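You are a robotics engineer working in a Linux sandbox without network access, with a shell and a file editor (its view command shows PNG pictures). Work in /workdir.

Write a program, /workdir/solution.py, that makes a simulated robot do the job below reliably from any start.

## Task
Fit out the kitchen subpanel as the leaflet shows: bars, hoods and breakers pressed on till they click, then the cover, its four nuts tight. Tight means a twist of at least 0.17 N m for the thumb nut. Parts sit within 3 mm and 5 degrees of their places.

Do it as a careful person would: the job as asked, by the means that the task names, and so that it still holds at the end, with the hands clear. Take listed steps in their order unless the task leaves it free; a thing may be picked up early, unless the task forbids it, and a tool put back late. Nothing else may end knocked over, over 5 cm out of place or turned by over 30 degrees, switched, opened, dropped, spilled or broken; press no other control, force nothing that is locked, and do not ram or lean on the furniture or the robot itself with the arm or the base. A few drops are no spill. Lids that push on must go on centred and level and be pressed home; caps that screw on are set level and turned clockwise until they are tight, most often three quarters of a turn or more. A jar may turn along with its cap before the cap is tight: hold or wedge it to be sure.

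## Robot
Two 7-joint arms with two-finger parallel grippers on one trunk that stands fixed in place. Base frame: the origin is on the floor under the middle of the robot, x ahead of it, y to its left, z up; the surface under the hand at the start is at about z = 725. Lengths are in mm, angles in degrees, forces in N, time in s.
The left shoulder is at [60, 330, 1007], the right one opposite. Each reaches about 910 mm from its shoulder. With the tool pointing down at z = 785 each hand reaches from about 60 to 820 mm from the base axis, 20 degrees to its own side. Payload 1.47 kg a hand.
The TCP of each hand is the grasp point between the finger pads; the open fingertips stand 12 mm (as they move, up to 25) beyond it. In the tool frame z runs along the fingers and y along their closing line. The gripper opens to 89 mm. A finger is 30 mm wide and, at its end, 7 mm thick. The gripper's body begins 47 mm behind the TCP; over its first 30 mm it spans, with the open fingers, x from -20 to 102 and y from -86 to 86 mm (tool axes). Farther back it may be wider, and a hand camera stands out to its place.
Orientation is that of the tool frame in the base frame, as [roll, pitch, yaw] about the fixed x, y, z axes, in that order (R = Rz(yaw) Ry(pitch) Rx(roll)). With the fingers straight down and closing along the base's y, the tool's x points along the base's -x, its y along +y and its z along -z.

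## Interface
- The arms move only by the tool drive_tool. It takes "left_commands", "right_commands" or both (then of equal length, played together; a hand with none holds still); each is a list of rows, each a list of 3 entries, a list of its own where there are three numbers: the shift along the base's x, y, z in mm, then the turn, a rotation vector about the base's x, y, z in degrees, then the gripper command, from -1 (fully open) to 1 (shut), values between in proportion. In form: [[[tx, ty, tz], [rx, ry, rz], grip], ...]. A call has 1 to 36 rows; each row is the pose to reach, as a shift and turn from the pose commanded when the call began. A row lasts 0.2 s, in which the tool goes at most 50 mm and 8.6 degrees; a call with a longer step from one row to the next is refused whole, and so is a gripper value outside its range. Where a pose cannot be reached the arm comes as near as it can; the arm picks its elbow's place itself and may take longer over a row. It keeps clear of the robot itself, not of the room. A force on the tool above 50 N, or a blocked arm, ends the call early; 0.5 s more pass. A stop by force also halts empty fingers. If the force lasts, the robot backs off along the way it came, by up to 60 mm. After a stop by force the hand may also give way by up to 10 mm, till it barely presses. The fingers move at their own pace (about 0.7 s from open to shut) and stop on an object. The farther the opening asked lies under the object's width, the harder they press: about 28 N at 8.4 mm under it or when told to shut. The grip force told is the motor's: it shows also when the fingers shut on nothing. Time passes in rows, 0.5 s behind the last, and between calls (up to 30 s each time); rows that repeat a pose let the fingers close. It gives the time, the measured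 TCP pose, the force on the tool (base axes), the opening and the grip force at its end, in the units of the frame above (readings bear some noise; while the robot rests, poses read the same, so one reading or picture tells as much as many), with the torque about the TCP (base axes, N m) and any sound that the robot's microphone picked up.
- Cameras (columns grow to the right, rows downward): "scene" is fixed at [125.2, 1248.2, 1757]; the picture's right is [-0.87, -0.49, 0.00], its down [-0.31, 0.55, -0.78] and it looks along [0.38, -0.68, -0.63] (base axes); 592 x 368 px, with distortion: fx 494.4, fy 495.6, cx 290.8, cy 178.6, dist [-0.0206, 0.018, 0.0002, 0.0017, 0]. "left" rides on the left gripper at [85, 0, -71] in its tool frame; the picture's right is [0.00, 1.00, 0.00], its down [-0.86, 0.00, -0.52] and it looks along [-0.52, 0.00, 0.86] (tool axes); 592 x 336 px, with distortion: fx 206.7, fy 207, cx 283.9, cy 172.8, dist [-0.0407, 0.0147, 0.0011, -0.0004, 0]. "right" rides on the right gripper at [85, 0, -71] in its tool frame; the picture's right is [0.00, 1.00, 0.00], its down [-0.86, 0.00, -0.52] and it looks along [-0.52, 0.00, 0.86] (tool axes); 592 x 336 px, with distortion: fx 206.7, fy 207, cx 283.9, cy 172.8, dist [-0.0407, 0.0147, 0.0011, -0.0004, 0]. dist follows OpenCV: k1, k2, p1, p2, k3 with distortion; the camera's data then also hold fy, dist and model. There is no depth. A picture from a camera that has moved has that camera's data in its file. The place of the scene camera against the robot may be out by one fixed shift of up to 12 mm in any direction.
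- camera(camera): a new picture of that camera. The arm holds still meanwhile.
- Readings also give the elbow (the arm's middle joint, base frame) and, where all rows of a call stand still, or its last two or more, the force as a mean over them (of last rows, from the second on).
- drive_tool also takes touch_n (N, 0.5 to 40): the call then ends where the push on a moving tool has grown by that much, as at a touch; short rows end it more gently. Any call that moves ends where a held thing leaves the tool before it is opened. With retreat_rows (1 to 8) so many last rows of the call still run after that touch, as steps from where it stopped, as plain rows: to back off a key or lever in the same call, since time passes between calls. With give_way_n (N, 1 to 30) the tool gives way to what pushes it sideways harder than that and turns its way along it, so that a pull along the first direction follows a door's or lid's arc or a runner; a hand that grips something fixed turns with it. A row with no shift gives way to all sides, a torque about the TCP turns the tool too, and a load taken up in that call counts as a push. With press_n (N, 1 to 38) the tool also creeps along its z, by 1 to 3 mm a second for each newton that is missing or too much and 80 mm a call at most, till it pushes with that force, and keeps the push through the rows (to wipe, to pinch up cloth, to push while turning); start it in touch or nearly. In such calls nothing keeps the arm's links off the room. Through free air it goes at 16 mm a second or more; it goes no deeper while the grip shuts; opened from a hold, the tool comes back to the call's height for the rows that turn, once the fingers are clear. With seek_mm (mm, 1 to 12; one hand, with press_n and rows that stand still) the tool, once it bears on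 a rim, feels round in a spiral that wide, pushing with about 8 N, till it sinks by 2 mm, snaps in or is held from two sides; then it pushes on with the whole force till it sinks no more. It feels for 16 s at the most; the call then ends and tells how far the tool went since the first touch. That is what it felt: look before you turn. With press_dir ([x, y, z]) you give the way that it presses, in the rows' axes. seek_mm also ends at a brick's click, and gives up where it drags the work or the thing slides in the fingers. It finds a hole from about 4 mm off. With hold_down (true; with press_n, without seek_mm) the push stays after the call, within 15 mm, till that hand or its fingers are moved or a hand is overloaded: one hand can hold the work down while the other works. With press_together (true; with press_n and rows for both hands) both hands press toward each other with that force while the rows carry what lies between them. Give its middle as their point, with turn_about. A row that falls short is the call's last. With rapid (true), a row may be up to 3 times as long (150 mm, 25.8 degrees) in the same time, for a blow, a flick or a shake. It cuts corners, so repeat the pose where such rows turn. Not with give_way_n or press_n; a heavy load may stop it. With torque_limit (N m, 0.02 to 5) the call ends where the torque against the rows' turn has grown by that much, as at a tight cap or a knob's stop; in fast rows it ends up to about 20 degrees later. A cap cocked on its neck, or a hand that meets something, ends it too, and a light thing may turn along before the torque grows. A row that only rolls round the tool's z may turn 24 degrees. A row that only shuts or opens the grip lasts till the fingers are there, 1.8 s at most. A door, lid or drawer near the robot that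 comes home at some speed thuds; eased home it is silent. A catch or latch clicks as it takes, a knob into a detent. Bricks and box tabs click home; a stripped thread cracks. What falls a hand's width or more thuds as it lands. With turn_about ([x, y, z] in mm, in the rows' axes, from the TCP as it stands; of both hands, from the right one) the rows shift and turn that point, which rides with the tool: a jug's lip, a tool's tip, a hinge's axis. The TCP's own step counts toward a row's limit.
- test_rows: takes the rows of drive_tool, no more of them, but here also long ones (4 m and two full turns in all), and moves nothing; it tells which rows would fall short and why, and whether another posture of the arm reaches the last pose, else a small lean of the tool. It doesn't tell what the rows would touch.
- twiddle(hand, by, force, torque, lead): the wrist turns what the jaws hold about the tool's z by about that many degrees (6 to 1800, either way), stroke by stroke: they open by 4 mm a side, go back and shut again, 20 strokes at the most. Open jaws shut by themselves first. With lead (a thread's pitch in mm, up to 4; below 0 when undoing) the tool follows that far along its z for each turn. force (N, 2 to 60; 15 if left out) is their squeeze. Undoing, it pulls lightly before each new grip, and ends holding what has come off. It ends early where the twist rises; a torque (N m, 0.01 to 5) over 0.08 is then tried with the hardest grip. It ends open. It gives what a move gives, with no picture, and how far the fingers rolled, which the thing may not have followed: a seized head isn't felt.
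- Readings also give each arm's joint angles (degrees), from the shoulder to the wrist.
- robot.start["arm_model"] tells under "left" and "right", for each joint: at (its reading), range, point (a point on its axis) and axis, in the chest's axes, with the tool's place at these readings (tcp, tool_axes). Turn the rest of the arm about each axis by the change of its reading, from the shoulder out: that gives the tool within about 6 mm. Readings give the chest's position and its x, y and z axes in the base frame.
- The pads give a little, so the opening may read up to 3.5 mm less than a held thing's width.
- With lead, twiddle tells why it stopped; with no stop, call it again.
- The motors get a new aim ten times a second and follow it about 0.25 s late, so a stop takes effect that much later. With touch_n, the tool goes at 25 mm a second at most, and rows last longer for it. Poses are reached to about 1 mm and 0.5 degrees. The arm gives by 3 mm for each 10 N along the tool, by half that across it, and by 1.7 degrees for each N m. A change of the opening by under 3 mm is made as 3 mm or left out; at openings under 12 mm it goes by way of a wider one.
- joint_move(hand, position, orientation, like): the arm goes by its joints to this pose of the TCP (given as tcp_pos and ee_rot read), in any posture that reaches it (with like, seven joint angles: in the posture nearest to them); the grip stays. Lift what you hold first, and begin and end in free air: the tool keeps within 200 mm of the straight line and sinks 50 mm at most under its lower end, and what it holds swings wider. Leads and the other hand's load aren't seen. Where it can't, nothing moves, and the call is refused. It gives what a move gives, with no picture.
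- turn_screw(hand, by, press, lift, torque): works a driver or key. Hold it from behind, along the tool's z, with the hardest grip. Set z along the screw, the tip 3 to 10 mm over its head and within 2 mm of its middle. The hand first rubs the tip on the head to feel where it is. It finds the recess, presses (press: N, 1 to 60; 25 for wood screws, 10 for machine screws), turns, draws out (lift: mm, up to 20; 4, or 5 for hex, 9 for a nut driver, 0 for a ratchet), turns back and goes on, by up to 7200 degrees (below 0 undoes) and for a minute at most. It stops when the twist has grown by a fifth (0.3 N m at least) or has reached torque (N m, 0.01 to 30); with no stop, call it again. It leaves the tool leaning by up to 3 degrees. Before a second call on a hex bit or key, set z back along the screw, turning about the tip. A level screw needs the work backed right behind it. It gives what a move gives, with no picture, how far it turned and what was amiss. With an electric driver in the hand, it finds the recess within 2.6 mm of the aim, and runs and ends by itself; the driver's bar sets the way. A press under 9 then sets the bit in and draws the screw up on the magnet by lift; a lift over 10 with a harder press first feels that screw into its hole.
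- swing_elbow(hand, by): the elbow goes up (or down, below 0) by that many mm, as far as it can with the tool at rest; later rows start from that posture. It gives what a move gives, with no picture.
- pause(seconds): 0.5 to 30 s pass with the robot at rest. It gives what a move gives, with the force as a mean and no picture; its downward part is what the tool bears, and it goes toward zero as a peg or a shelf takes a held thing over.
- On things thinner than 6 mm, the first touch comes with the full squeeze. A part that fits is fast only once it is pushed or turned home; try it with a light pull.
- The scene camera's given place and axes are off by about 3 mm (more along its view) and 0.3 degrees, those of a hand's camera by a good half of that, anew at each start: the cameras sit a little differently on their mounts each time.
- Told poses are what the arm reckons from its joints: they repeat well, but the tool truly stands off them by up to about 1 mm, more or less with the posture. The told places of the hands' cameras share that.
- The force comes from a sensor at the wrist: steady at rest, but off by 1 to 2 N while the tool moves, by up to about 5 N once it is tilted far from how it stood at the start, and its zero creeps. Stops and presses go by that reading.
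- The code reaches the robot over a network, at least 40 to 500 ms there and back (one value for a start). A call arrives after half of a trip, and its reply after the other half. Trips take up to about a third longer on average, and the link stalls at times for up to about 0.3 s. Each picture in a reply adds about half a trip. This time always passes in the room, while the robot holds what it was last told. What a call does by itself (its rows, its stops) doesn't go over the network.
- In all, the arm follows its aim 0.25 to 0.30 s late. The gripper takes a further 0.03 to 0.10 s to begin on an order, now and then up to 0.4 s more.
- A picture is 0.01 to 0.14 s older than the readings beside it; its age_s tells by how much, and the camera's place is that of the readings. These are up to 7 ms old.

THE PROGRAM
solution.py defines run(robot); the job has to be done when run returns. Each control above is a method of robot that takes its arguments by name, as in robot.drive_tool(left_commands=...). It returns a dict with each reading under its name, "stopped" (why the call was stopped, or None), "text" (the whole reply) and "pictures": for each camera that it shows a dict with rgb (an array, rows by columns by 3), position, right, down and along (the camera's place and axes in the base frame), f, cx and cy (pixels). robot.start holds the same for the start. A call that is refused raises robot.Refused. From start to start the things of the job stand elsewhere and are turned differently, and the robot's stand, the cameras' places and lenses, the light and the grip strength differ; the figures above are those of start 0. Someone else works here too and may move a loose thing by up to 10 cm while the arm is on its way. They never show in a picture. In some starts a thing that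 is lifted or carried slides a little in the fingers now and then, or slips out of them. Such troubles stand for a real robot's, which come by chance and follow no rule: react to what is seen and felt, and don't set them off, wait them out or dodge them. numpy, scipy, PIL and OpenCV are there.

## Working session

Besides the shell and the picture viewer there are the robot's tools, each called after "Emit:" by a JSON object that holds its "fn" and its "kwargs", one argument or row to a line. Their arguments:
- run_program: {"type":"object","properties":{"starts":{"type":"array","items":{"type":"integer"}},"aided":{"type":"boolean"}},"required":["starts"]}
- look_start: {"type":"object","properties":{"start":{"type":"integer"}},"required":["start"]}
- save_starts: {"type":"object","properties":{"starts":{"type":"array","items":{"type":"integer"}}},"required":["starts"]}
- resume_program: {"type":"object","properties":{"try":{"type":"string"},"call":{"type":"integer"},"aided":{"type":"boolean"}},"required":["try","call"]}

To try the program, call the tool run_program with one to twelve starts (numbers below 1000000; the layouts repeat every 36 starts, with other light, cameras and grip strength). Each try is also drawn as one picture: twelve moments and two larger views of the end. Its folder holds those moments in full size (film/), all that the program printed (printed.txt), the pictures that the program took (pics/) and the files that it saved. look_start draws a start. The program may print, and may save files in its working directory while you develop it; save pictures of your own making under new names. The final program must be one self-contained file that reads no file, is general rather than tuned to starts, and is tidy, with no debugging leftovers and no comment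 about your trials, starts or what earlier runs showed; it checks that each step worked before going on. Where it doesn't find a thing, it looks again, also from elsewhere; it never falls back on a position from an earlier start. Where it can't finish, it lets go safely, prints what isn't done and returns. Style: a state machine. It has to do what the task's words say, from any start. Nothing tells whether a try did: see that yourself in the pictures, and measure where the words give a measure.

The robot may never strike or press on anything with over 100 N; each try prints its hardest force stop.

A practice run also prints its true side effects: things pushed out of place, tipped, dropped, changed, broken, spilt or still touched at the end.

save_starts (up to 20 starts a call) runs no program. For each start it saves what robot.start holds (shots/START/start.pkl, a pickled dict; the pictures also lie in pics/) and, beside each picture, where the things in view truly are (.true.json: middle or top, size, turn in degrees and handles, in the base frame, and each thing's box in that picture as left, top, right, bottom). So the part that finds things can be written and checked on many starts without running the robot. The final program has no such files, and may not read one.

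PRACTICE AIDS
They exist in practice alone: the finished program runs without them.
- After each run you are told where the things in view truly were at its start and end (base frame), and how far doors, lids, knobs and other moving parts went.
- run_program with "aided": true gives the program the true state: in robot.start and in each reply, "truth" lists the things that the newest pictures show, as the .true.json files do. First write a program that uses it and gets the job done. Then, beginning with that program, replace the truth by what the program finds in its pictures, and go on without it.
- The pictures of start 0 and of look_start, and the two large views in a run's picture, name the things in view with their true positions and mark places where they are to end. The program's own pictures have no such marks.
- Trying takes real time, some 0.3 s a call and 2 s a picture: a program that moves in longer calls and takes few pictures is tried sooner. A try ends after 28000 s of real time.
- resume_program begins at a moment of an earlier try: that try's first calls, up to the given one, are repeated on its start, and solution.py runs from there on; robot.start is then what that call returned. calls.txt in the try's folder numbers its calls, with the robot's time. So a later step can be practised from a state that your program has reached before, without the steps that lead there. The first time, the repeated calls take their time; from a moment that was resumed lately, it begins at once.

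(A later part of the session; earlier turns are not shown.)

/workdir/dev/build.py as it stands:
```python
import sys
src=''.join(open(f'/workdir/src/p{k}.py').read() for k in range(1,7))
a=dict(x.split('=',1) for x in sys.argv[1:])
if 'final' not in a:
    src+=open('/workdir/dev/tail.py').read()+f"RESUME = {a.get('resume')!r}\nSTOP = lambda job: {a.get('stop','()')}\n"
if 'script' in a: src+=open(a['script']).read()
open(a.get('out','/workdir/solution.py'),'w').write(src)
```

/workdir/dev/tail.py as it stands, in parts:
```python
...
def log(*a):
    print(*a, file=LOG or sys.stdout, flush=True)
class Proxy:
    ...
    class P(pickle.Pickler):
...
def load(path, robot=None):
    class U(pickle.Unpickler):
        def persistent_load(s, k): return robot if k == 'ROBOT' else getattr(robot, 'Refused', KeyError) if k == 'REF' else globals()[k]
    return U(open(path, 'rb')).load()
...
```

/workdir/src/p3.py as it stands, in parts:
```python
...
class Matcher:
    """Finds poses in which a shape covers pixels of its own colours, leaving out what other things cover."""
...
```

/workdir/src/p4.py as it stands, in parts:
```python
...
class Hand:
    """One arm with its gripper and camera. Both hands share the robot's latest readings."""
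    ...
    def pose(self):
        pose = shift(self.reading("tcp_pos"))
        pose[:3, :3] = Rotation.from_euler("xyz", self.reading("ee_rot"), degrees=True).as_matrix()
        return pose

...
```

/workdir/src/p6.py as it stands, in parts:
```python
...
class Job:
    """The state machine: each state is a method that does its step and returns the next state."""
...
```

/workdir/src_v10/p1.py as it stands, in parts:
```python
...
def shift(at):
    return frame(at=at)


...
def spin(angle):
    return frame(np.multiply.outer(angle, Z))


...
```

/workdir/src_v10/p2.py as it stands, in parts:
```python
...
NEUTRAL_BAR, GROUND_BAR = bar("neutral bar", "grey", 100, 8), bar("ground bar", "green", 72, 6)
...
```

```bash
cd /workdir && cat > dev/y8.py <<'E'

Job.doubts = 0; Hand.has_clicked = False
_survey = Job.survey; FLIPS = [1]
def flip(job):
    for t in job.loose:
        if t.shape is NEUTRAL_BAR and t.pose is not None and not t.astray and abs(t.pose[2, 2]) < 0.3 and FLIPS:
            FLIPS.pop(); m = t.middle; t.pose = shift(m) @ spin(180) @ shift(-m) @ t.pose; log('!! flipped the belief')
def survey(self):
    nxt = _survey(self); flip(self); return nxt
Job.survey = survey
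_init = Job.__init__
def init(self, robot):
    _init(self, robot)
    if robot.start['left_tcp_pos'][0] % 0.2 > 0.09 or MODE == 'B':
        _b = Matcher.belies
        if MODE != 'A':
            log('!! no screws check'); Matcher.belies = lambda s, shape, pose: False if shape is NEUTRAL_BAR and not any(j.setbacks for j in [STATE['job']]) else _b(s, shape, pose)
Job.__init__ = init
MODE = 'mix'
E
python3 - <<'E'
import pickle,numpy as np
for s in range(36):
    L=pickle.load(open(f'/workdir/lay/{s}.pkl','rb'))
    print(s,[('lying' if abs(P[2,2])<.3 else 'up') for n,P in L if n=='neutral bar'],end='; ')
E
python3 dev/build.py 'stop=("choose",) if not any(t.shape is NEUTRAL_BAR for t in job.loose) else ()' script=dev/y8.py
```

```text
0 ['lying']; 1 ['lying']; 2 ['lying']; 3 ['lying']; 4 ['up']; 5 ['lying']; 6 ['lying']; 7 ['lying']; 8 ['lying']; 9 ['lying']; 10 ['lying']; 11 ['up']; 12 ['lying']; 13 ['up']; 14 ['lying']; 15 ['lying']; 16 ['lying']; 17 ['lying']; 18 ['lying']; 19 ['lying']; 20 ['lying']; 21 ['lying']; 22 ['up']; 23 ['up']; 24 ['up']; 25 ['lying']; 26 ['lying']; 27 ['lying']; 28 ['lying']; 29 ['lying']; 30 ['lying']; 31 ['lying']; 32 ['lying']; 33 ['lying']; 34 ['up']; 35 ['lying']; 
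```

Emit:
{"fn": "run_program", "kwargs": {
  "starts": [146,142,143,144,145,147,148,149]
}}

```text
start 146: the program ran to its end; ended at 128 s after 53 calls; force stops 0; side effects: none; picture: runs/042_start146/film.png
truly, at the start (base frame, mm): subpanel enclosure middle [707.0, 153.0, 764.0], turned 92.0 degrees; panel cover middle [623.0, 562.0, 739.0], turned 2.0 degrees; neutral bar middle [512.0, 102.0, 734.0], turned 24.0 degrees; ground bar middle [586.0, 388.0, 734.0], turned -114.0 degrees; lug hood middle [488.0, 306.0, 734.0], turned 54.0 degrees; lug hood middle [515.0, 206.0, 734.0], turned 73.0 degrees; double breaker middle [747.0, -298.0, 750.0], turned -71.0 degrees; ground fault breaker middle [530.0, -27.0, 737.0], turned -146.0 degrees; single breaker middle [436.0, -56.0, 737.0], turned -157.0 degrees; single breaker middle [796.0, -130.0, 737.0], turned 26.0 degrees; ground fault breaker middle [631.0, -257.0, 737.0], turned 164.0 degrees; single breaker middle [491.0, -200.0, 737.0], turned 172.0 degrees; single breaker middle [660.0, -136.0, 737.0], turned -81.0 degrees; thumb nut middle [552.0, 258.0, 733.0], turned -27.0 degrees; thumb nut middle [431.0, 205.0, 733.0], turned -67.0 degrees; thumb nut middle [635.0, -47.0, 733.0], turned -140.0 degrees
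truly, at the end (base frame, mm): subpanel enclosure middle [707.0, 153.0, 764.0], turned 92.0 degrees; panel cover middle [623.0, 562.0, 739.0], turned 2.0 degrees; neutral bar middle [522.0, 112.0, 734.0], turned 151.0 degrees; ground bar middle [586.0, 388.0, 734.0], turned -114.0 degrees; lug hood middle [488.0, 306.0, 734.0], turned 54.0 degrees; lug hood middle [515.0, 206.0, 734.0], turned 73.0 degrees; ground fault breaker middle [530.0, -27.0, 737.0], turned -146.0 degrees; single breaker middle [436.0, -56.0, 737.0], turned -157.0 degrees; single breaker middle [491.0, -200.0, 737.0], turned 172.0 degrees; thumb nut middle [552.0, 258.0, 733.0], turned -27.0 degrees; thumb nut middle [431.0, 205.0, 733.0], turned -67.0 degrees; thumb nut middle [417.0, 32.0, 733.0], turned -112.0 degrees
40 Setback in hand_over: the neutral bar doesn't sit in the fingers as it should
41 Setback in recover: no place to put the neutral bar down
42 Setback in recover: no place to put the neutral bar down
43 Setback in recover: no place to put the neutral bar down
44 Setback in recover: no place to put the neutral bar down
45 Setback in recover: no place to put the neutral bar down
46 Setback in recover: no place to put the neutral bar down
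47 Setback in recover: no place to put the neutral bar down
48 Setback in recover: no place to put the neutral bar down
49 Setback in recover: no place to put the neutral bar down
51 Not done: neutral bar, ground bar, hood, hood, double breaker, ground fault breaker, ground fault breaker, single breaker, single breaker, single brea
left: 16 t 127.3 real 168

start 142: the program ran to its end; ended at 108 s after 56 calls; force stops 0; side effects: none; picture: runs/042_start142/film.png
truly, at the start (base frame, mm): subpanel enclosure middle [678.0, 166.0, 764.0], turned -82.0 degrees; panel cover middle [614.0, 607.0, 739.0], turned -96.0 degrees; neutral bar middle [513.0, 102.0, 736.0], turned -80.0 degrees; ground bar middle [503.0, 250.0, 734.0], turned 80.0 degrees; lug hood middle [432.0, 252.0, 734.0], turned 166.0 degrees; lug hood middle [453.0, 204.0, 734.0], turned 160.0 degrees; double breaker middle [834.0, -72.0, 750.0], turned -33.0 degrees; ground fault breaker middle [570.0, -322.0, 737.0], turned 156.0 degrees; single breaker middle [768.0, -230.0, 737.0], turned -102.0 degrees; single breaker middle [444.0, -90.0, 737.0], turned 164.0 degrees; ground fault breaker middle [577.0, -76.0, 737.0], turned 14.0 degrees; single breaker middle [458.0, -210.0, 737.0], turned -138.0 degrees; single breaker middle [429.0, 33.0, 737.0], turned -133.0 degrees; thumb nut middle [417.0, 334.0, 733.0], turned -70.0 degrees; thumb nut middle [477.0, 331.0, 733.0], turned -17.0 degrees; thumb nut middle [444.0, 112.0, 733.0], turned -51.0 degrees
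truly, at the end (base frame, mm): subpanel enclosure middle [669.0, 185.0, 764.0], turned -84.0 degrees; panel cover middle [614.0, 607.0, 739.0], turned -96.0 degrees; neutral bar middle [716.0, 245.0, 770.0], turned -84.0 degrees; ground bar middle [503.0, 250.0, 734.0], turned 80.0 degrees; lug hood middle [432.0, 252.0, 734.0], turned 166.0 degrees; lug hood middle [453.0, 204.0, 734.0], turned 160.0 degrees; double breaker middle [834.0, -72.0, 750.0], turned -33.0 degrees; ground fault breaker middle [570.0, -322.0, 737.0], turned 156.0 degrees; single breaker middle [768.0, -230.0, 737.0], turned -102.0 degrees; single breaker middle [444.0, -90.0, 737.0], turned 164.0 degrees; ground fault breaker middle [577.0, -76.0, 737.0], turned 14.0 degrees; single breaker middle [458.0, -210.0, 737.0], turned -138.0 degrees; single breaker middle [429.0, 33.0, 737.0], turned -133.0 degrees; thumb nut middle [417.0, 334.0, 733.0], turned -70.0 degrees; thumb nut middle [477.0, 331.0, 733.0], turned -17.0 degrees; thumb nut middle [444.0, 112.0, 733.0], turned -51.0 degrees
left: 15 t 108.4 real 131

start 143: the program ran to its end; ended at 1426 s after 543 calls; force stops 0; side effects: none; picture: runs/042_start143/film.png
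truly, at the start (base frame, mm): subpanel enclosure middle [672.0, 101.0, 764.0], turned -85.0 degrees; panel cover middle [628.0, 451.0, 739.0], turned 6.0 degrees; neutral bar middle [688.0, -128.0, 734.0], turned -10.0 degrees; ground bar middle [496.0, 154.0, 734.0], turned -80.0 degrees; lug hood middle [483.0, 55.0, 734.0], turned -168.0 degrees; lug hood middle [445.0, -196.0, 734.0], turned 9.0 degrees; double breaker middle [597.0, -391.0, 750.0], turned 143.0 degrees; ground fault breaker middle [700.0, -212.0, 737.0], turned -52.0 degrees; single breaker middle [496.0, -129.0, 737.0], turned -63.0 degrees; single breaker middle [860.0, -154.0, 737.0], turned 76.0 degrees; ground fault breaker middle [655.0, -306.0, 737.0], turned 119.0 degrees; single breaker middle [537.0, -248.0, 737.0], turned 156.0 degrees; single breaker middle [840.0, -297.0, 737.0], turned 53.0 degrees; thumb nut middle [441.0, 140.0, 733.0], turned -82.0 degrees; thumb nut middle [483.0, -12.0, 733.0], turned 171.0 degrees; thumb nut middle [421.0, -88.0, 733.0], turned -37.0 degrees
truly, at the end (base frame, mm): subpanel enclosure middle [649.0, 114.0, 764.0], turned -89.0 degrees; panel cover middle [628.0, 451.0, 739.0], turned 6.0 degrees; neutral bar middle [700.0, 170.0, 770.0], turned 92.0 degrees; ground bar middle [496.0, 154.0, 734.0], turned -80.0 degrees; lug hood middle [483.0, 55.0, 734.0], turned -168.0 degrees; lug hood middle [445.0, -196.0, 734.0], turned 9.0 degrees; double breaker middle [597.0, -391.0, 750.0], turned 143.0 degrees; single breaker middle [496.0, -129.0, 737.0], turned -63.0 degrees; ground fault breaker middle [655.0, -306.0, 737.0], turned 119.0 degrees; single breaker middle [537.0, -248.0, 737.0], turned 156.0 degrees; thumb nut middle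 [441.0, 140.0, 733.0], turned -82.0 degrees; thumb nut middle [483.0, -12.0, 733.0], turned 171.0 degrees; thumb nut middle [421.0, -88.0, 733.0], turned -37.0 degrees; thumb nut middle [437.0, -346.0, 733.0], turned 21.0 degrees; leaflet middle [967.0, 160.0, 858.0], turned -96.0 degrees
106 Setback in push: the neutral bar doesn't click home
165 Setback in fish: something is in the way at the fallen neutral bar
224 Setback in fish: something is in the way at the fallen neutral bar
285 Setback in fish: the neutral bar slipped out
348 Setback in fish: the neutral bar slipped out
409 Setback in fish: something is in the way at the fallen neutral bar
left: 15 t 1425.7 real 1485

start 144: the program ran to its end; ended at 109 s after 53 calls; force stops 0; side effects: none; picture: runs/042_start144/film.png
truly, at the start (base frame, mm): subpanel enclosure middle [675.0, 187.0, 764.0], turned -96.0 degrees; panel cover middle [687.0, 593.0, 739.0], turned 83.0 degrees; neutral bar middle [486.0, 90.0, 734.0], turned -106.0 degrees; ground bar middle [504.0, 284.0, 736.0], turned -89.0 degrees; lug hood middle [490.0, 489.0, 734.0], turned -96.0 degrees; lug hood middle [580.0, -51.0, 734.0], turned -47.0 degrees; double breaker middle [464.0, -88.0, 750.0], turned -1.0 degrees; ground fault breaker middle [599.0, -120.0, 737.0], turned -56.0 degrees; single breaker middle [583.0, -315.0, 737.0], turned -45.0 degrees; single breaker middle [506.0, -208.0, 737.0], turned 123.0 degrees; ground fault breaker middle [856.0, -110.0, 737.0], turned -131.0 degrees; single breaker middle [744.0, -118.0, 737.0], turned 51.0 degrees; single breaker middle [706.0, -306.0, 737.0], turned -112.0 degrees; thumb nut middle [471.0, 369.0, 733.0], turned 62.0 degrees; thumb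 nut middle [519.0, 203.0, 733.0], turned -52.0 degrees; thumb nut middle [451.0, 240.0, 733.0], turned 57.0 degrees
truly, at the end (base frame, mm): subpanel enclosure middle [675.0, 187.0, 764.0], turned -96.0 degrees; panel cover middle [687.0, 593.0, 739.0], turned 83.0 degrees; neutral bar middle [530.0, 107.0, 736.0], turned -75.0 degrees; ground bar middle [504.0, 284.0, 736.0], turned -89.0 degrees; lug hood middle [490.0, 489.0, 734.0], turned -96.0 degrees; lug hood middle [580.0, -51.0, 734.0], turned -47.0 degrees; double breaker middle [464.0, -88.0, 750.0], turned -1.0 degrees; ground fault breaker middle [599.0, -120.0, 737.0], turned -56.0 degrees; single breaker middle [583.0, -315.0, 737.0], turned -45.0 degrees; single breaker middle [506.0, -208.0, 737.0], turned 123.0 degrees; single breaker middle [706.0, -306.0, 737.0], turned -112.0 degrees; thumb nut middle [471.0, 369.0, 733.0], turned 62.0 degrees; thumb nut middle [519.0, 203.0, 733.0], turned -52.0 degrees; thumb nut middle [451.0, 240.0, 733.0], turned 57.0 degrees
40 Setback in hand_over: the neutral bar doesn't sit in the fingers as it should
41 Setback in recover: no place to put the neutral bar down
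42 Setback in recover: no place to put the neutral bar down
43 Setback in recover: no place to put the neutral bar down
44 Setback in recover: no place to put the neutral bar down
45 Setback in recover: no place to put the neutral bar down
46 Setback in recover: no place to put the neutral bar down
47 Setback in recover: no place to put the neutral bar down
48 Setback in recover: no place to put the neutral bar down
49 Setback in recover: no place to put the neutral bar down
51 Not done: neutral bar, ground bar, hood, hood, double breaker, ground fault breaker, ground fault breaker, single breaker, single breaker, single brea
left: 16 t 108.8 real 147

start 145: the program ran to its end; ended at 112 s after 59 calls; force stops 0; side effects: none; picture: runs/042_start145/film.png
truly, at the start (base frame, mm): subpanel enclosure middle [667.0, 324.0, 764.0], turned -93.0 degrees; panel cover middle [640.0, 658.0, 739.0], turned -8.0 degrees; neutral bar middle [505.0, -7.0, 734.0], turned -96.0 degrees; ground bar middle [458.0, 472.0, 734.0], turned 76.0 degrees; lug hood middle [459.0, 122.0, 734.0], turned -66.0 degrees; lug hood middle [576.0, 85.0, 734.0], turned 153.0 degrees; double breaker middle [825.0, -126.0, 750.0], turned -64.0 degrees; ground fault breaker middle [592.0, -17.0, 737.0], turned 136.0 degrees; single breaker middle [458.0, 255.0, 737.0], turned -69.0 degrees; single breaker middle [473.0, -113.0, 737.0], turned -4.0 degrees; ground fault breaker middle [760.0, 92.0, 737.0], turned -111.0 degrees; single breaker middle [773.0, -9.0, 737.0], turned 175.0 degrees; single breaker middle [590.0, -186.0, 737.0], turned -97.0 degrees; thumb nut middle [426.0, 334.0, 733.0], turned -132.0 degrees; thumb nut middle [472.0, 386.0, 733.0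], turned -11.0 degrees; thumb nut middle [441.0, 52.0, 733.0], turned -177.0 degrees
truly, at the end (base frame, mm): subpanel enclosure middle [667.0, 324.0, 764.0], turned -93.0 degrees; panel cover middle [640.0, 658.0, 739.0], turned -8.0 degrees; neutral bar middle [523.0, 113.0, 734.0], turned -28.0 degrees; ground bar middle [458.0, 472.0, 734.0], turned 76.0 degrees; lug hood middle [456.0, 118.0, 734.0], turned -66.0 degrees; lug hood middle [578.0, 84.0, 734.0], turned 153.0 degrees; double breaker middle [825.0, -126.0, 750.0], turned -64.0 degrees; ground fault breaker middle [592.0, -17.0, 737.0], turned 136.0 degrees; single breaker middle [458.0, 255.0, 737.0], turned -69.0 degrees; single breaker middle [473.0, -113.0, 737.0], turned -4.0 degrees; ground fault breaker middle [760.0, 92.0, 737.0], turned -111.0 degrees; single breaker middle [773.0, -9.0, 737.0], turned 175.0 degrees; single breaker middle [590.0, -186.0, 737.0], turned -97.0 degrees; thumb nut middle [472.0, 386.0, 733.0], turned -11.0 degrees; thumb nut middle [441.0, 52.0, 733.0], turned -177.0 degrees; thumb nut middle [512.0, 84.0, 733.0], turned -105.0 degrees
45 Setback in hand_over: the neutral bar doesn't sit in the other hand as it should
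47 Setback in recover: no place to put the neutral bar down
48 Setback in recover: no place to put the neutral bar down
49 Setback in recover: no place to put the neutral bar down
50 Setback in recover: no place to put the neutral bar down
51 Setback in recover: no place to put the neutral bar down
52 Setback in recover: no place to put the neutral bar down
53 Setback in recover: no place to put the neutral bar down
54 Setback in recover: no place to put the neutral bar down
55 Setback in recover: no place to put the neutral bar down
57 Not done: neutral bar, ground bar, hood, hood, double breaker, ground fault breaker, ground fault breaker, single breaker, single breaker, single brea
left: 16 t 111.9 real 139

start 147: the program ran to its end; ended at 674 s after 262 calls; force stops 0; side effects: none; picture: runs/042_start147/film.png
truly, at the start (base frame, mm): subpanel enclosure middle [692.0, 153.0, 764.0], turned 89.0 degrees; panel cover middle [599.0, 554.0, 739.0], turned 71.0 degrees; neutral bar middle [494.0, 122.0, 734.0], turned 3.0 degrees; ground bar middle [477.0, 64.0, 734.0], turned -28.0 degrees; lug hood middle [729.0, -89.0, 734.0], turned -134.0 degrees; lug hood middle [539.0, 328.0, 734.0], turned -148.0 degrees; double breaker middle [718.0, -187.0, 750.0], turned -55.0 degrees; ground fault breaker middle [537.0, -376.0, 737.0], turned 65.0 degrees; single breaker middle [460.0, -138.0, 737.0], turned 151.0 degrees; single breaker middle [588.0, -214.0, 737.0], turned 65.0 degrees; ground fault breaker middle [603.0, -150.0, 737.0], turned -88.0 degrees; single breaker middle [462.0, -257.0, 737.0], turned -174.0 degrees; single breaker middle [771.0, -356.0, 737.0], turned 39.0 degrees; thumb nut middle [432.0, 196.0, 733.0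], turned 82.0 degrees; thumb nut middle [410.0, 245.0, 733.0], turned -148.0 degrees; thumb nut middle [412.0, -37.0, 733.0], turned -74.0 degrees
truly, at the end (base frame, mm): subpanel enclosure middle [688.0, 153.0, 764.0], turned 88.0 degrees; panel cover middle [599.0, 554.0, 739.0], turned 71.0 degrees; neutral bar middle [633.0, 100.0, 770.0], turned 88.0 degrees; ground bar middle [477.0, 64.0, 734.0], turned -28.0 degrees; lug hood middle [729.0, -89.0, 734.0], turned -134.0 degrees; double breaker middle [718.0, -187.0, 750.0], turned -55.0 degrees; ground fault breaker middle [537.0, -376.0, 737.0], turned 65.0 degrees; single breaker middle [460.0, -138.0, 737.0], turned 151.0 degrees; single breaker middle [588.0, -214.0, 737.0], turned 65.0 degrees; ground fault breaker middle [603.0, -150.0, 737.0], turned -88.0 degrees; single breaker middle [462.0, -257.0, 737.0], turned -174.0 degrees; single breaker middle [771.0, -356.0, 737.0], turned 39.0 degrees; thumb nut middle [432.0, 196.0, 733.0], turned 82.0 degrees; thumb nut middle [410.0, 245.0, 733.0], turned -148.0 degrees; thumb nut middle [412.0, -37.0, 733.0], turned -74.0 degrees; thumb nut middle [510.0, 196.0, 733.0], turned -91.0 degrees
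81 Setback in push: the neutral bar doesn't click home
140 Setback in fish: something is in the way at the fallen neutral bar
left: 15 t 674.1 real 767

start 148: the program ran to its end; ended at 151 s after 68 calls; force stops 0; side effects: none; picture: runs/042_start148/film.png
truly, at the start (base frame, mm): subpanel enclosure middle [697.0, 105.0, 764.0], turned -87.0 degrees; panel cover middle [629.0, 505.0, 739.0], turned 41.0 degrees; neutral bar middle [506.0, 26.0, 736.0], turned -109.0 degrees; ground bar middle [531.0, 265.0, 734.0], turned -151.0 degrees; lug hood middle [425.0, 108.0, 734.0], turned 150.0 degrees; lug hood middle [511.0, -84.0, 734.0], turned -19.0 degrees; double breaker middle [790.0, -386.0, 750.0], turned 135.0 degrees; ground fault breaker middle [452.0, -284.0, 737.0], turned 103.0 degrees; single breaker middle [591.0, -116.0, 737.0], turned -56.0 degrees; single breaker middle [592.0, -247.0, 737.0], turned 167.0 degrees; ground fault breaker middle [750.0, -142.0, 737.0], turned 63.0 degrees; single breaker middle [571.0, -173.0, 737.0], turned 132.0 degrees; single breaker middle [874.0, -268.0, 737.0], turned 109.0 degrees; thumb nut middle [424.0, 289.0, 733.0], turned -112.0 degrees; thumb nut middle [419.0, 195.0, 733.0], turned -68.0 degrees; thumb nut middle [453.0, -88.0, 733.0], turned 131.0 degrees
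truly, at the end (base frame, mm): subpanel enclosure middle [656.0, 143.0, 764.0], turned -89.0 degrees; panel cover middle [629.0, 505.0, 739.0], turned 41.0 degrees; neutral bar middle [708.0, 199.0, 770.0], turned -89.0 degrees; ground bar middle [445.0, 614.0, 734.0], turned -150.0 degrees; lug hood middle [511.0, -84.0, 734.0], turned -19.0 degrees; double breaker middle [790.0, -386.0, 750.0], turned 135.0 degrees; ground fault breaker middle [452.0, -284.0, 737.0], turned 103.0 degrees; single breaker middle [591.0, -116.0, 737.0], turned -56.0 degrees; single breaker middle [592.0, -247.0, 737.0], turned 167.0 degrees; ground fault breaker middle [750.0, -142.0, 737.0], turned 63.0 degrees; single breaker middle [571.0, -173.0, 737.0], turned 132.0 degrees; single breaker middle [874.0, -268.0, 737.0], turned 109.0 degrees; thumb nut middle [424.0, 289.0, 733.0], turned -112.0 degrees; thumb nut middle [419.0, 195.0, 733.0], turned -68.0 degrees; thumb nut middle [453.0, -88.0, 733.0], turned 131.0 degrees; thumb nut middle [449.0, -148.0, 733.0], turned 126.0 degrees
left: 15 t 150.9 real 180

start 149: the program ran to its end; ended at 185 s after 92 calls; force stops 0; side effects: none; picture: runs/042_start149/film.png
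truly, at the start (base frame, mm): subpanel enclosure middle [678.0, 221.0, 764.0], turned -84.0 degrees; panel cover middle [675.0, 621.0, 739.0], turned 144.0 degrees; neutral bar middle [433.0, -89.0, 734.0], turned -55.0 degrees; ground bar middle [437.0, 306.0, 734.0], turned 3.0 degrees; lug hood middle [430.0, 145.0, 734.0], turned 57.0 degrees; lug hood middle [526.0, 41.0, 734.0], turned -97.0 degrees; double breaker middle [473.0, -222.0, 750.0], turned 58.0 degrees; ground fault breaker middle [625.0, -295.0, 737.0], turned -60.0 degrees; single breaker middle [601.0, -100.0, 737.0], turned 149.0 degrees; single breaker middle [730.0, -139.0, 737.0], turned 152.0 degrees; ground fault breaker middle [847.0, -106.0, 737.0], turned -27.0 degrees; single breaker middle [682.0, 3.0, 737.0], turned -57.0 degrees; single breaker middle [551.0, -238.0, 737.0], turned -142.0 degrees; thumb nut middle [508.0, 214.0, 733.0], turned 151.0 degrees; thumb nut middle [495.0, 384.0, 733.0], turned 4.0 degrees; thumb nut middle [436.0, 50.0, 733.0], turned -179.0 degrees
truly, at the end (base frame, mm): subpanel enclosure middle [678.0, 221.0, 764.0], turned -84.0 degrees; panel cover middle [675.0, 621.0, 739.0], turned 144.0 degrees; neutral bar middle [725.0, 281.0, 770.0], turned 96.0 degrees; ground bar middle [437.0, 306.0, 734.0], turned 3.0 degrees; lug hood middle [430.0, 145.0, 734.0], turned 57.0 degrees; lug hood middle [526.0, 41.0, 734.0], turned -97.0 degrees; double breaker middle [473.0, -222.0, 750.0], turned 58.0 degrees; ground fault breaker middle [625.0, -295.0, 737.0], turned -60.0 degrees; single breaker middle [601.0, -100.0, 737.0], turned 149.0 degrees; single breaker middle [730.0, -139.0, 737.0], turned 152.0 degrees; ground fault breaker middle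 [847.0, -106.0, 737.0], turned -27.0 degrees; single breaker middle [682.0, 3.0, 737.0], turned -57.0 degrees; single breaker middle [551.0, -238.0, 737.0], turned -142.0 degrees; thumb nut middle [508.0, 214.0, 733.0], turned 151.0 degrees; thumb nut middle [495.0, 384.0, 733.0], turned 4.0 degrees; thumb nut middle [436.0, 50.0, 733.0], turned -179.0 degrees
36 Setback in pick: something is in the way at the neutral bar
left: 15 t 185.1 real 237
```

```bash
cd /workdir && cat src/p5.py
```

```text
# ---------------------------------------------------------------- planning

EASY_REACH = 697
DROP = 11.5


@dataclass
class Plan:
    """A hand takes a thing by a grasp and brings it to a goal, perhaps by way of the other hand."""
    cost: float
    thing: Thing
    hand: Hand
    pose: np.ndarray
    grasp: Grasp
    goal: np.ndarray
    seat: tuple = None
    site: np.ndarray = None
    second: Grasp = None

    def tool_poses(self):
        """The poses that each hand has to reach."""
        if self.site is None:
            return {self.hand: [self.pose @ self.grasp.pose, self.goal @ self.grasp.pose]}
        taking = self.site @ self.second.pose
        return {self.hand: [self.pose @ self.grasp.pose, self.site @ self.grasp.pose],
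                self.hand.other: [backed(taking, 130), taking, self.goal @ self.second.pose]}


def grasps_of(thing):
    """The ways to hold a thing. A stray part is pinched from above as it lies, if need be with less play."""
    shape, grasps = thing.shape, []
    if not thing.astray or shape is COVER:
        return shape.grasps
    leans = frame(grid(steps(30, 15), steps(45, 15), [0]))
    tools = inverse(thing.pose) @ (upright_tool(thing.middle, np.arange(0, 360, 15))[:, None] @ leans).reshape(-1, 4, 4)
    x, y, z = np.moveaxis((shape.skin[0] - shape.middle) @ tools[:, :3, :3], -1, 0)
    _, across, along = np.moveaxis(shape.skin[1] @ tools[:, :3, :3], -1, 0)
    faces = [ramp(side * across, 0.5, 1) * ramp(np.abs(along), 0.6, 0.1) for side in (-1, 1)]
    for offset, depth in itertools.product(steps(shape.radius + 5, 7), (6, 10, 15, 22)):
        strip = np.abs(x - offset) < 14
        tip = np.where(strip, z, 1e3).min(1) + depth
        pinched = strip & (z < tip[:, None])
        low, high = np.where(pinched, y, 1e3).min(1), np.where(pinched, y, -1e3).max(1)
        area = shape.step ** 2 * np.minimum(*[(pinched * face * (np.abs(y - end[:, None]) < 5)).sum(1)
                                              for face, end in zip(faces, (low, high))])
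        for k in np.flatnonzero((area > 25) & (high - low < FULLY_OPEN - 8)):
            width, middle = 2 * np.ceil((high - low)[k] / 2), (low + high)[k] / 2
            pose = tools[k] @ shift((offset, middle, tip[k] - fingertip(width)))
            cost = 300 / area[k] + np.hypot(offset, middle) / 15 + 30 / depth
            grasps += [Grasp(pose, width, cost), Grasp(pose, width - PLAY / 2, cost + 5)]
    return grasps


class Planner:
    """Finds the easiest way to get a part to its seat, or else nearer to that.

    graze: by how much the hand may brush other things; lane: where nothing is to be put down.
    """

    SITES = frame(grid([-15, 0, 15], [-20, 0], [-30, 0, 30])[:, None],
                  grid([520], [-220, -110, 0, 110], [870])).reshape(-1, 4, 4)

    def __init__(self, job, graze=0.0):
        self.job, self.hands, self.panel, self.graze = job, job.hands, job.panel, graze
        self.lane = Boxes()

    def obstacles(self, thing, kind="boxes"):
        return boxes_of((other for other in self.job.things if other is not thing), kind)

    def crowding(self, tools, widths, obstacles):
        """A cost for the nearness of the open hand to the obstacles; infinite where it would hit them or the bench."""
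        cost = np.full(len(tools), np.inf)
        for width in np.unique(widths):
            body = gripper(width, width + PLAY)
            index = np.flatnonzero((widths == width) & (body.lowest(tools) > BENCH + 2))
            gap = body.gap(tools[index], obstacles, 15, -self.graze) + self.graze
            cost[index] = np.where(gap > 1, 16 / (np.abs(gap) + 2) - 0.9, np.inf)
        return cost

    def ratings(self, places, grasps, obstacles, lift=0.0):
        """Cost of holding a thing, as an array over the hands, its places and the grasps."""
        tools = places[:, None] @ np.array([grasp.pose for grasp in grasps])
        widths = np.broadcast_to([grasp.width for grasp in grasps], tools.shape[:2])
        cost = np.array([hand.strain(tools) for hand in self.hands]) + [grasp.cost for grasp in grasps]
        open_ones = np.isfinite(cost).any(0)
        near = self.crowding(tools[open_ones], widths[open_ones], obstacles)
        if lift:
            near = np.minimum(near, 8 + self.crowding(raised(tools[open_ones], lift), widths[open_ones], obstacles))
        cost[:, open_ones] += near
        for hand, tool in self.job.failures:
            alike = norm(tools[..., :3, 3] - tool[:3, 3], axis=-1) < 15
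            alike &= (tools * tool)[..., :3, :3].sum((-1, -2)) > 2.9
            cost[self.hands.index(hand)] += 4 * alike
        return cost

    def picks(self, thing):
        """The best pick of a thing by each hand and grasp: its cost, and the thing's pose among its like turns."""
        places = thing.pose @ thing.shape.turns[:1 if thing.astray else None]
        grasps = grasps_of(thing)
        cost = self.ratings(places, grasps, self.obstacles(thing))
        cameras = (places[:, None] @ np.array([grasp.pose for grasp in grasps]) @ CAMERA)[..., :3]
        unseen = ENCLOSURE.bounds.at(self.panel.pose).hide(thing.middle, cameras.reshape(-1, 3))
        cost += 2 * unseen.reshape(cost.shape[1:])
        return cost.min(1), places[cost.argmin(1)]

    def fittings(self, shape, seat):
        """The same for holding a part in its seat."""
        places = self.panel.pose @ shift(seat) @ shape.turns
        fits = np.array([grasp.fits for grasp in shape.grasps])
        grasps = [grasp for grasp in shape.grasps if grasp.fits]
        cost = np.full((2, len(places), len(fits)), np.inf)
        obstacles = boxes_of([self.panel, self.job.leaflet])
        cost[..., fits] = self.ratings(places, grasps, obstacles, DROP * bool(shape.push))
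        cost[..., fits] += [tilt_of(grasp.pose) / 10 for grasp in grasps]
        return cost.min(1), places[cost.argmin(1)]

    def first_in_reach(self, plans):
        for plan in sorted(plans, key=lambda plan: plan.cost)[:10]:
            short = [(hand, tools) for hand, tools in plan.tool_poses().items() if not hand.can_reach(*tools)]
            if not short:
                return plan
        return None

    def next_move(self, steps_left):
        """A plan that gets a stray back onto the bench, the enclosure into reach, or a part toward its seat."""
        strays = [thing for thing in self.job.loose if thing.astray]
        later = [seat for step in steps_left for _, seat in step]
        seats = later if steps_left[0][0][0] is COVER else [seat for _, seat in steps_left[0]]
        self.lane, plan = self.swept(self.pull(later, later)[0]), None
        if strays:
            return self.set_aside(strays, self.takers(strays[0].shape))
        if self.shortfall(seats, np.zeros((1, 3)))[0] > 8:
            move, in_the_way = self.pull(seats, later)
            self.lane += self.swept(move)
            if move.any():
                plan = self.set_aside(in_the_way, self.hands) or self.wall_grip(move)
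        for shape, seat in steps_left[0]:
            plan = plan or self.fit(shape, seat)
        return plan

    def fit(self, shape, seat):
        """A plan that fits one of the parts of this shape, or that prepares for it."""
        fit_cost, goals = self.fittings(shape, seat)
        things = [thing for thing in self.job.loose if thing.shape is shape and thing.pose is not None]
        picks, plans = {thing: self.picks(thing) for thing in things}, []
        for thing, (cost, poses) in picks.items():
            total = cost + fit_cost
            for h, k in cheapest(total, 5):
                plans.append(Plan(total[h, k], thing, self.hands[h], poses[h, k], shape.grasps[k], goals[h, k], seat))
        if not (shape.small or shape.large) and min([plan.cost for plan in plans], default=np.inf) > fit_cost.min() + 8:
            for thing in sorted(things, key=lambda thing: picks[thing][0].min())[:2]:
                plans += self.hand_overs(thing, *picks[thing], fit_cost, goals, seat)
        takers = self.takers(shape, seat)
        return self.first_in_reach(plans) or self.set_aside(things, takers, True) or self.make_room(things, takers)

    def takers(self, shape, seat=None):
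        """The hands that are best placed to fit a part into a seat, or else into the next one for its shape."""
        seat = seat or next(seat for step in self.job.steps for wanted, seat in step if wanted is shape)
        costs = self.fittings(shape, seat)[0].min(1)
        return [hand for hand, cost in zip(self.hands, costs) if cost <= costs.min() + 4]

    def hand_overs(self, thing, pick_cost, poses, fit_cost, goals, seat):
        grasps, plans = thing.shape.grasps, []
        for h, giver in enumerate(self.hands):
            firsts = np.array([k for k, in cheapest(pick_cost[h], 80)], int)
            for j, in cheapest(fit_cost[1 - h], 24):
                second = grasps[j]
                for k, gap in list(zip(*self.compatible(grasps, firsts, second)))[:12]:
                    sites = self.sites(thing.shape, giver, grasps[k], second)
                    cost = giver.strain(sites @ grasps[k].pose) + giver.other.strain(sites @ second.pose)
                    below = sites[:, :3, 3] * (X + Y) + BENCH * Z
                    cost += 2 * self.panel.shape.bounds.at(self.panel.pose).hide(1e4 * Z, below)
                    total = pick_cost[h, k] + fit_cost[1 - h, j] + cost.min() / 2 + 20 / gap
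                    if np.isfinite(total):
                        plans.append(Plan(total, thing, giver, poses[h, k], grasps[k], goals[1 - h, j], seat,
                                          sites[cost.argmin()], second))
        return plans

    @staticmethod
    def compatible(grasps, firsts, second):
        """The first grasps that leave room for the second hand to come and the first to go, with their gaps."""
        taker = gripper(second.width, second.width + PLAY).at(second.pose)
        poses, gaps = np.array([grasp.pose for grasp in grasps]), np.full(len(grasps), np.inf)
        widths = np.array([grasp.width for grasp in grasps])
        for coming, going in ((0, 0), (30, 0), (0, 30)):
            for width in np.unique(widths[firsts]):
                index = firsts[widths[firsts] == width]
                tools = shift(coming * second.pose[:3, 2]) @ backed(poses[index], going)
                gaps[index] = np.minimum(gaps[index], gripper(width, width + PLAY).gap(tools, taker, 12))
            firsts = firsts[gaps[firsts] > 4]
        return firsts, gaps[firsts]

    def sites(self, shape, giver, first, second):
        """Poses of a part between the hands, with the two tools in a V."""
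        own, other = first.pose[:3, 2], second.pose[:3, 2]
        up, left = -unit(own + other + 1e-3), unit(other - own + 1e-3) * giver.side
        return self.SITES @ inverse(from_axes(unit(np.cross(left, up)), up, shape.middle))

    def free_places(self, thing):
        """Poses on the bench with room for the thing, and a cost for each, as arrays over spots, turns and rests.

        A spot costs more for each time that something was put down there since the last part went in.
        """
        (low, high), bounds, others = self.job.area, thing.shape.bounds, self.obstacles(thing, "bounds")
        girth = np.sort(bounds.halves[0])[int(thing.shape.large)] + 12
        spots = grid(*[np.arange(low[k] + girth, high[k] - girth, 20) for k in (0, 1)], [0])
        room = Boxes(shift(BENCH * Z), (0, 0, 60)).gap(shift(spots), others + self.lane, girth + 1)
        spots = spots[(room > girth) & (count_near(spots, self.job.blocked, thing.shape.radius + 60) == 0)]
        places = shift(spots)[:, None, None] @ spin(np.arange(0, 360, 30))[:, None] @ thing.rests
        gaps = bounds.gap(places, others, 70).reshape(places.shape[:3])
        corners = (places @ np.c_[bounds.corners()[0], np.ones(8)].T)[..., :2, :].swapaxes(-1, -2)
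        free = ((corners > low) & (corners < high)).all((-1, -2)) & (gaps > 12)
        free[free] = bounds.gap(places[free], self.lane, 40) > thing.shape.berth + 4
        cost = norm(spots - thing.middle * (X + Y), axis=1) / 300 + 4 * count_near(spots, self.job.stops, 50)
        return places, np.where(free, 70 / np.maximum(gaps, 1) - 1 + cost[:, None, None], np.inf)

    def set_aside(self, things, takers, improve=False, held_by=None):
        """A plan that puts one of the things down elsewhere, as well placed as can be for a hand that fits it."""
        plans = []
        for thing in things:
            shape, obstacles = thing.shape, self.obstacles(thing)
            places, cost = self.free_places(thing)
            prospects = self.prospect(shape, places, takers)
            cost += np.where(improve & (prospects > self.prospect(shape, thing.pose, takers) - 0.5), np.inf, prospects)
            grasps = [held_by.grasp] if held_by else grasps_of(thing)
            if not grasps:
                continue
            ends = thing.rests @ np.array([grasp.pose for grasp in grasps])[:, None]
            lowest = np.array([gripper(grasp.width, grasp.width + PLAY).lowest(end)
                               for grasp, end in zip(grasps, ends)])
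            falls = np.maximum(BENCH + 2.5 - lowest, 0)
            fall_cost = np.where((falls < 16) & (tilt_of(ends) < 62), falls, np.inf)
            if held_by:
                picks = [(0, held_by, thing.pose, 0)]
            else:
                outlook = (cost.min((0, 1), initial=np.inf) + fall_cost + (tilt_of(ends) / 30) ** 2).min(1)
                pick_cost, poses = self.picks(thing)
                picks = [(pick_cost[h, k], self.hands[h], poses[h, k], k) for h, k in cheapest(pick_cost + outlook, 40)]
            for first, hand, pose, k in picks:
                grasp, usable = grasps[k], np.isfinite(fall_cost[k])
                goals = raised(places[:, :, usable], falls[k, usable]).reshape(-1, 4, 4)
                total = (cost + fall_cost[k])[:, :, usable].ravel() + hand.strain(goals @ grasp.pose) + first
                best = np.array(cheapest(total, 12), int).ravel()
                widths = np.full(len(best), grasp.width)
                total = total[best] + self.crowding(goals[best] @ grasp.pose, widths, obstacles)
                plans += [Plan(total[j], thing, hand, pose, grasp, goals[best[j]])
                          for j, in cheapest(total, 5 if held_by else 1)]
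        return self.first_in_reach(plans)

    def prospect(self, shape, poses, takers):
        """A rough cost of fitting a part that lies in these poses: lying down, it goes by the other hand."""
        middles, upright = poses[..., :2, :3] @ shape.middle + poses[..., :2, 3], poses[..., 2, 2]
        passed = (upright < 0.9) & (not shape.small)
        distance = np.min([np.where(passed, norm(middles - hand.other.shoulder[:2], axis=-1),
                                    norm(middles - hand.shoulder[:2], axis=-1)) for hand in takers], 0)
        height = poses[..., 2, :3] @ shape.middle + poses[..., 2, 3] - BENCH
        return np.maximum(distance - 600, 0) / 12 + (1 - upright) * (20 if shape.small else 3) + height / 15

    def drag(self, things):
        """A plan that drags one of the larger things under the shut fingertips, toward where it can be taken."""
        legs = np.array([0, 5, 10, 15, 20, 35, 55, 80, 105])
        ends = np.tile(grid(np.union1d(-legs, legs), np.union1d(-legs, legs), [0]), (2, 1))
        corners = ends * np.repeat([X, Y], len(ends) // 2, 0)
        paths = np.r_[np.linspace(0 * ends, corners, 6), np.linspace(corners, ends, 6)] @ self.panel.pose[:3, :3].T
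        lengths, leans, plans = np.abs(ends).sum(1), frame(grid(steps(15, 15), steps(15, 15), [0])), []
        for thing in filter(lambda thing: 30 < thing.shape.radius < 100, things):
            obstacles, middles = self.obstacles(thing), (thing.middle + paths[-1])[:, :2]
            gaps = thing.shape.boxes.gap(shift(paths + 3 * Z) @ thing.pose, obstacles, 1).reshape(paths.shape[:2])
            inside = ((middles > self.job.area[0]) & (middles < self.job.area[1])).all(1)
            free = (gaps > gaps[0] - 1.5).all(0) & corners.any(1) & inside
            ways = np.array(cheapest(np.where(free, lengths, np.inf), 160), int).ravel()
            takings = grasps_of(thing)
            takings = takings[::2 * (len(takings) // 8000) + 1]
            outlook = [self.ratings(shift([end]) @ thing.pose, takings, obstacles).min() for end in paths[-1, ways]]
            outlook += lengths[ways] / 30 + 4 * (corners != ends).any(1)[ways]
            places, outlook = shift(paths[5, ways[np.argsort(outlook)[:12]]]) @ thing.pose, np.sort(outlook)[:12]
            top = np.append(thing.middle[:2], boxes_of([thing]).corners()[..., 2].max())
            grasps = [Grasp(inverse(thing.pose) @ backed(tool @ shift(off * X), fingertip(0)), 0.0, abs(off) / 4)
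                      for turn in range(0, 360, 15) for tool in upright_tool(top, turn) @ leans for off in (0, -9, 9)]
            cost = self.ratings(np.concatenate([[thing.pose], (thing.pose + places) / 2, places]), grasps, obstacles)
            cost = cost[:, :1] + np.maximum(*np.split(cost[:, 1:], 2, 1)) + outlook[:, None]
            plans += [Plan(cost[h, j, k], thing, self.hands[h], thing.pose, grasps[k], places[j])
                      for h, j, k in cheapest(cost, 5)]
        return self.first_in_reach(plans)

    def make_room(self, things, takers):
        """A plan that gets things out of a place where they can't be taken as needed, or that clears it."""
        neighbours = [other for other in self.job.loose if other not in things and other.pose is not None
                      and not other.shape.large and other.shape.boxes.gap(other.pose, boxes_of(things), 60)[0] < 50]
        self.lane += boxes_of(things).grown(50)
        return self.set_aside(things, takers) or self.set_aside(neighbours, self.hands)

    def shortfall(self, seats, moves):
        """How far the worst of the seats is out of easy reach after each move of the enclosure."""
        points = apply(self.panel.pose, seats)[:, :2] + moves[:, None, :2]
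        return np.min([norm(points - hand.shoulder[:2], axis=2) for hand in self.hands], 0).max(1) - EASY_REACH

    def swept(self, move):
        return sum((ENCLOSURE.bounds.at(shift(move * part) @ self.panel.pose) for part in (0.15, 0.4, 0.7, 1)), Boxes())

    def hindrances(self, moves):
        """For each move of the enclosure: a cost, and which of the other things it would hit or box in."""
        poses = shift(moves * np.linspace(0, 1, 6)[:, None, None]) @ self.panel.pose
        corners = ENCLOSURE.bounds.at(self.panel.pose).corners()[0, :, :2] + moves[:, None, :2]
        inside = ((corners > self.job.area[0] - 10) & (corners < self.job.area[1] + 10)).all((1, 2))
        cost, blocks = np.where(inside | ~moves.any(1), norm(moves, axis=1), np.inf), {}
        for thing in self.job.things:
            if thing is not self.panel and thing.pose is not None:
                gaps = ENCLOSURE.bounds.gap(poses, boxes_of([thing])).reshape(6, -1)
                blocks[thing] = gaps.min(0) < np.minimum(gaps[0] - 1, thing.shape.berth)
                cost += blocks[thing] * (300 if thing.shape.large else 50)
        return cost, blocks

    def pull(self, seats, later):
        """The best move of the enclosure that brings the seats into reach, and the things in its way."""
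        moves = grid(np.arange(-170, 1, 10), steps(80, 10), [0])
        cost, blocks = self.hindrances(moves)
        rest = self.shortfall(later, moves)
        best = (cost + 20 * np.maximum(self.shortfall(seats, moves), 0) + np.where(rest > 0, 30 + rest, 0)).argmin()
        return moves[best], [thing for thing, block in blocks.items() if block[best] and not thing.shape.large]

    def shove(self, things):
        """A plan that moves the enclosure off one of the things, which lies too close to it."""
        moves = grid(steps(40, 10), steps(40, 10), [0])
        cost, _ = self.hindrances(moves)
        for thing in things:
            gaps = ENCLOSURE.bounds.gap(shift(moves) @ self.panel.pose, boxes_of([thing]), 30)
            total = np.where((gaps > 24) & (gaps > gaps[~moves.any(1)] + 8), cost, np.inf)
            if total.min() < 300:
                return self.wall_grip(moves[total.argmin()])
        return None

    def wall_grip(self, move):
        """A plan that holds the enclosure by a long wall for that move."""
        grasps = [Grasp(upright_tool((x, y, 47 + fingertip(3)), turn), 3.0, abs(x) / 30)
                  for x in steps(80, 20) for y in (-103.6, 103.6) for turn in (0, 180)]
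        places = np.array([self.panel.pose, shift(move) @ self.panel.pose])
        cost = self.ratings(places, grasps, self.obstacles(self.panel)).sum(1)
        return self.first_in_reach([Plan(cost[h, k], self.panel, self.hands[h], places[0], grasps[k], places[1])
                                    for h, k in cheapest(cost, 6)])


def cheapest(costs, count):
    """Indices of the lowest finite costs."""
    order = np.argsort(costs, axis=None)[:count]
    return list(zip(*np.unravel_index(order[np.isfinite(costs.ravel()[order])], costs.shape)))


def count_near(spots, points, reach):
    """For each spot, how many of the points lie within a reach of it, seen from above."""
    return (norm(spots[:, None, :2] - np.reshape(points, (-1, 3))[:, :2], axis=2) < reach).sum(1)
```

```bash
cd /workdir && for r in 146 144 145; do grep -E "^(PLAN|!!|   align|==)" runs/042_start$r/log.txt | head -20 | cut -c1-250; echo; done; grep -h "no place to put" runs/0[23]*/printed.txt | cut -d' ' -f2- | sort | uniq -c
```

```text
!! no screws check
== 0 survey real 0 cpu 0
!! flipped the belief
== 24 choose real 108 cpu 22
PLAN neutral bar right cost 12.2 w22 at [548.7 126.5 755. ] tilt 0 up [ 0. -1.  0.] -> HO [515.8 102.  864.7] g2 [12.  0. 32.] (-55, 53, 34) [657.5  84.9 791. ] tilt 0 up [0. 0. 1.]
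== 28 pick real 122 cpu 24
   align a0030_neutral met 0.59 moved [ 4.7 -5.6  0.7] [-0.  -0.   0.4] err  yaw -155.54 
== 30 choose real 125 cpu 24
PLAN neutral bar right cost 12.2 w22 at [553.2 121.1 755. ] tilt 0 up [ 0. -1.  0.] -> HO [515.8 102.  864.7] g2 [12.  0. 32.] (-55, 53, 34) [657.5  84.9 791. ] tilt 0 up [0. 0. 1.]
== 33 pick real 129 cpu 24
   align a0035_neutral met 0.78 moved [-3.9 -1.4  0.3] [-0.  -0.  -0.1] err  yaw -155.68 
   align a0038_neutral met 0.59 moved [-0.7  1.  -0.5] [-0.   0.  -0.1] err  yaw -155.70 
== 38 hand_over real 137 cpu 24
   align a0040_neutral met 0.24 moved [ 0.2  0.2 13.5] [ 0.  -1.2  0. ] err  yaw -30.56 
!! Setback in hand_over: the neutral bar doesn't sit in the fingers as it should
== 40 recover real 145 cpu 24
!! Setback in recover: no place to put the neutral bar down
== 41 recover real 146 cpu 24
!! Setback in recover: no place to put the neutral bar down
== 42 recover real 147 cpu 24

!! no screws check
== 0 survey real 0 cpu 0
!! flipped the belief
== 24 choose real 97 cpu 21
PLAN neutral bar right cost 12.7 w22 at [475.   50.5 755. ] tilt 0 up [ 0. -1.  0.] -> HO [515.8 102.  864.7] g2 [-12.   0.  32.] (-55, 53, 34) [733.7 248.5 791. ] tilt 0 up [0. 0. 1.]
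== 28 pick real 109 cpu 23
   align a0030_neutral met 0.30 moved [-4.9  5.3 -0. ] [ 0.   0.  -0.1] err  yaw -106.26 
== 30 choose real 112 cpu 23
PLAN neutral bar right cost 12.7 w22 at [470.   55.8 755. ] tilt 0 up [ 0. -1.  0.] -> HO [515.8 102.  864.7] g2 [-12.   0.  32.] (-55, 53, 34) [733.7 248.5 791. ] tilt 0 up [0. 0. 1.]
== 33 pick real 115 cpu 23
   align a0035_neutral met 0.55 moved [-0.3 -0.1  0. ] [ 0.  0. -0.] err  yaw -106.31 
   align a0038_neutral met 0.21 moved [-4.   1.3 -0.1] [-0.   0.1  0. ] err  yaw -106.42 
== 38 hand_over real 122 cpu 23
   align a0040_neutral met 0.11 moved [-0.2  1.2  8.4] [ 0.  -0.2  0.1] err  yaw -29.88 
!! Setback in hand_over: the neutral bar doesn't sit in the fingers as it should
== 40 recover real 128 cpu 23
!! Setback in recover: no place to put the neutral bar down
== 41 recover real 129 cpu 23
!! Setback in recover: no place to put the neutral bar down
== 42 recover real 129 cpu 23

!! no screws check
== 0 survey real 0 cpu 0
!! flipped the belief
== 24 choose real 74 cpu 19
PLAN neutral bar right cost 12.2 w22 at [510.8  35.5 755. ] tilt 0 up [ 0. -1.  0.] -> HO [515.8 102.  864.7] g2 [12.  0. 32.] (-55, 53, 34) [723.4 388.3 791. ] tilt 0 up [0. 0. 1.]
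== 28 pick real 90 cpu 21
   align a0030_neutral met 0.65 moved [ 6.4 -3.2 -0.2] [0.  0.  0.1] err  yaw -96.31 
== 30 choose real 93 cpu 21
PLAN neutral bar right cost 12.2 w22 at [517.2  32.4 755. ] tilt 0 up [ 0. -1.  0.] -> HO [515.8 102.  864.7] g2 [12.  0. 32.] (-55, 53, 34) [723.4 388.3 791. ] tilt 0 up [0. 0. 1.]
== 33 pick real 97 cpu 22
   align a0035_neutral met 0.60 moved [ 0.2  0.4 -0. ] [ 0.  -0.   0.2] err  yaw -96.16 
   align a0038_neutral met 0.38 moved [ 1.3  0.6 -0.1] [-0.  -0.  -0.1] err  yaw -95.97 
== 38 hand_over real 103 cpu 22
   align a0040_neutral met 0.46 moved [-0.  -0.4 -4.7] [-0.   0.3 -0. ] err  yaw -29.35 
   align a0043_neutral met 0.21 moved [1.1 0.1 0.6] [ 0.  -0.2 -0. ] err  yaw -29.43 
!! Setback in hand_over: the neutral bar doesn't sit in the other hand as it should
== 45 recover real 116 cpu 22
!! Setback in recover: no place to put the neutral bar down
== 47 recover real 120 cpu 22
!! Setback in recover: no place to put the neutral bar down
```

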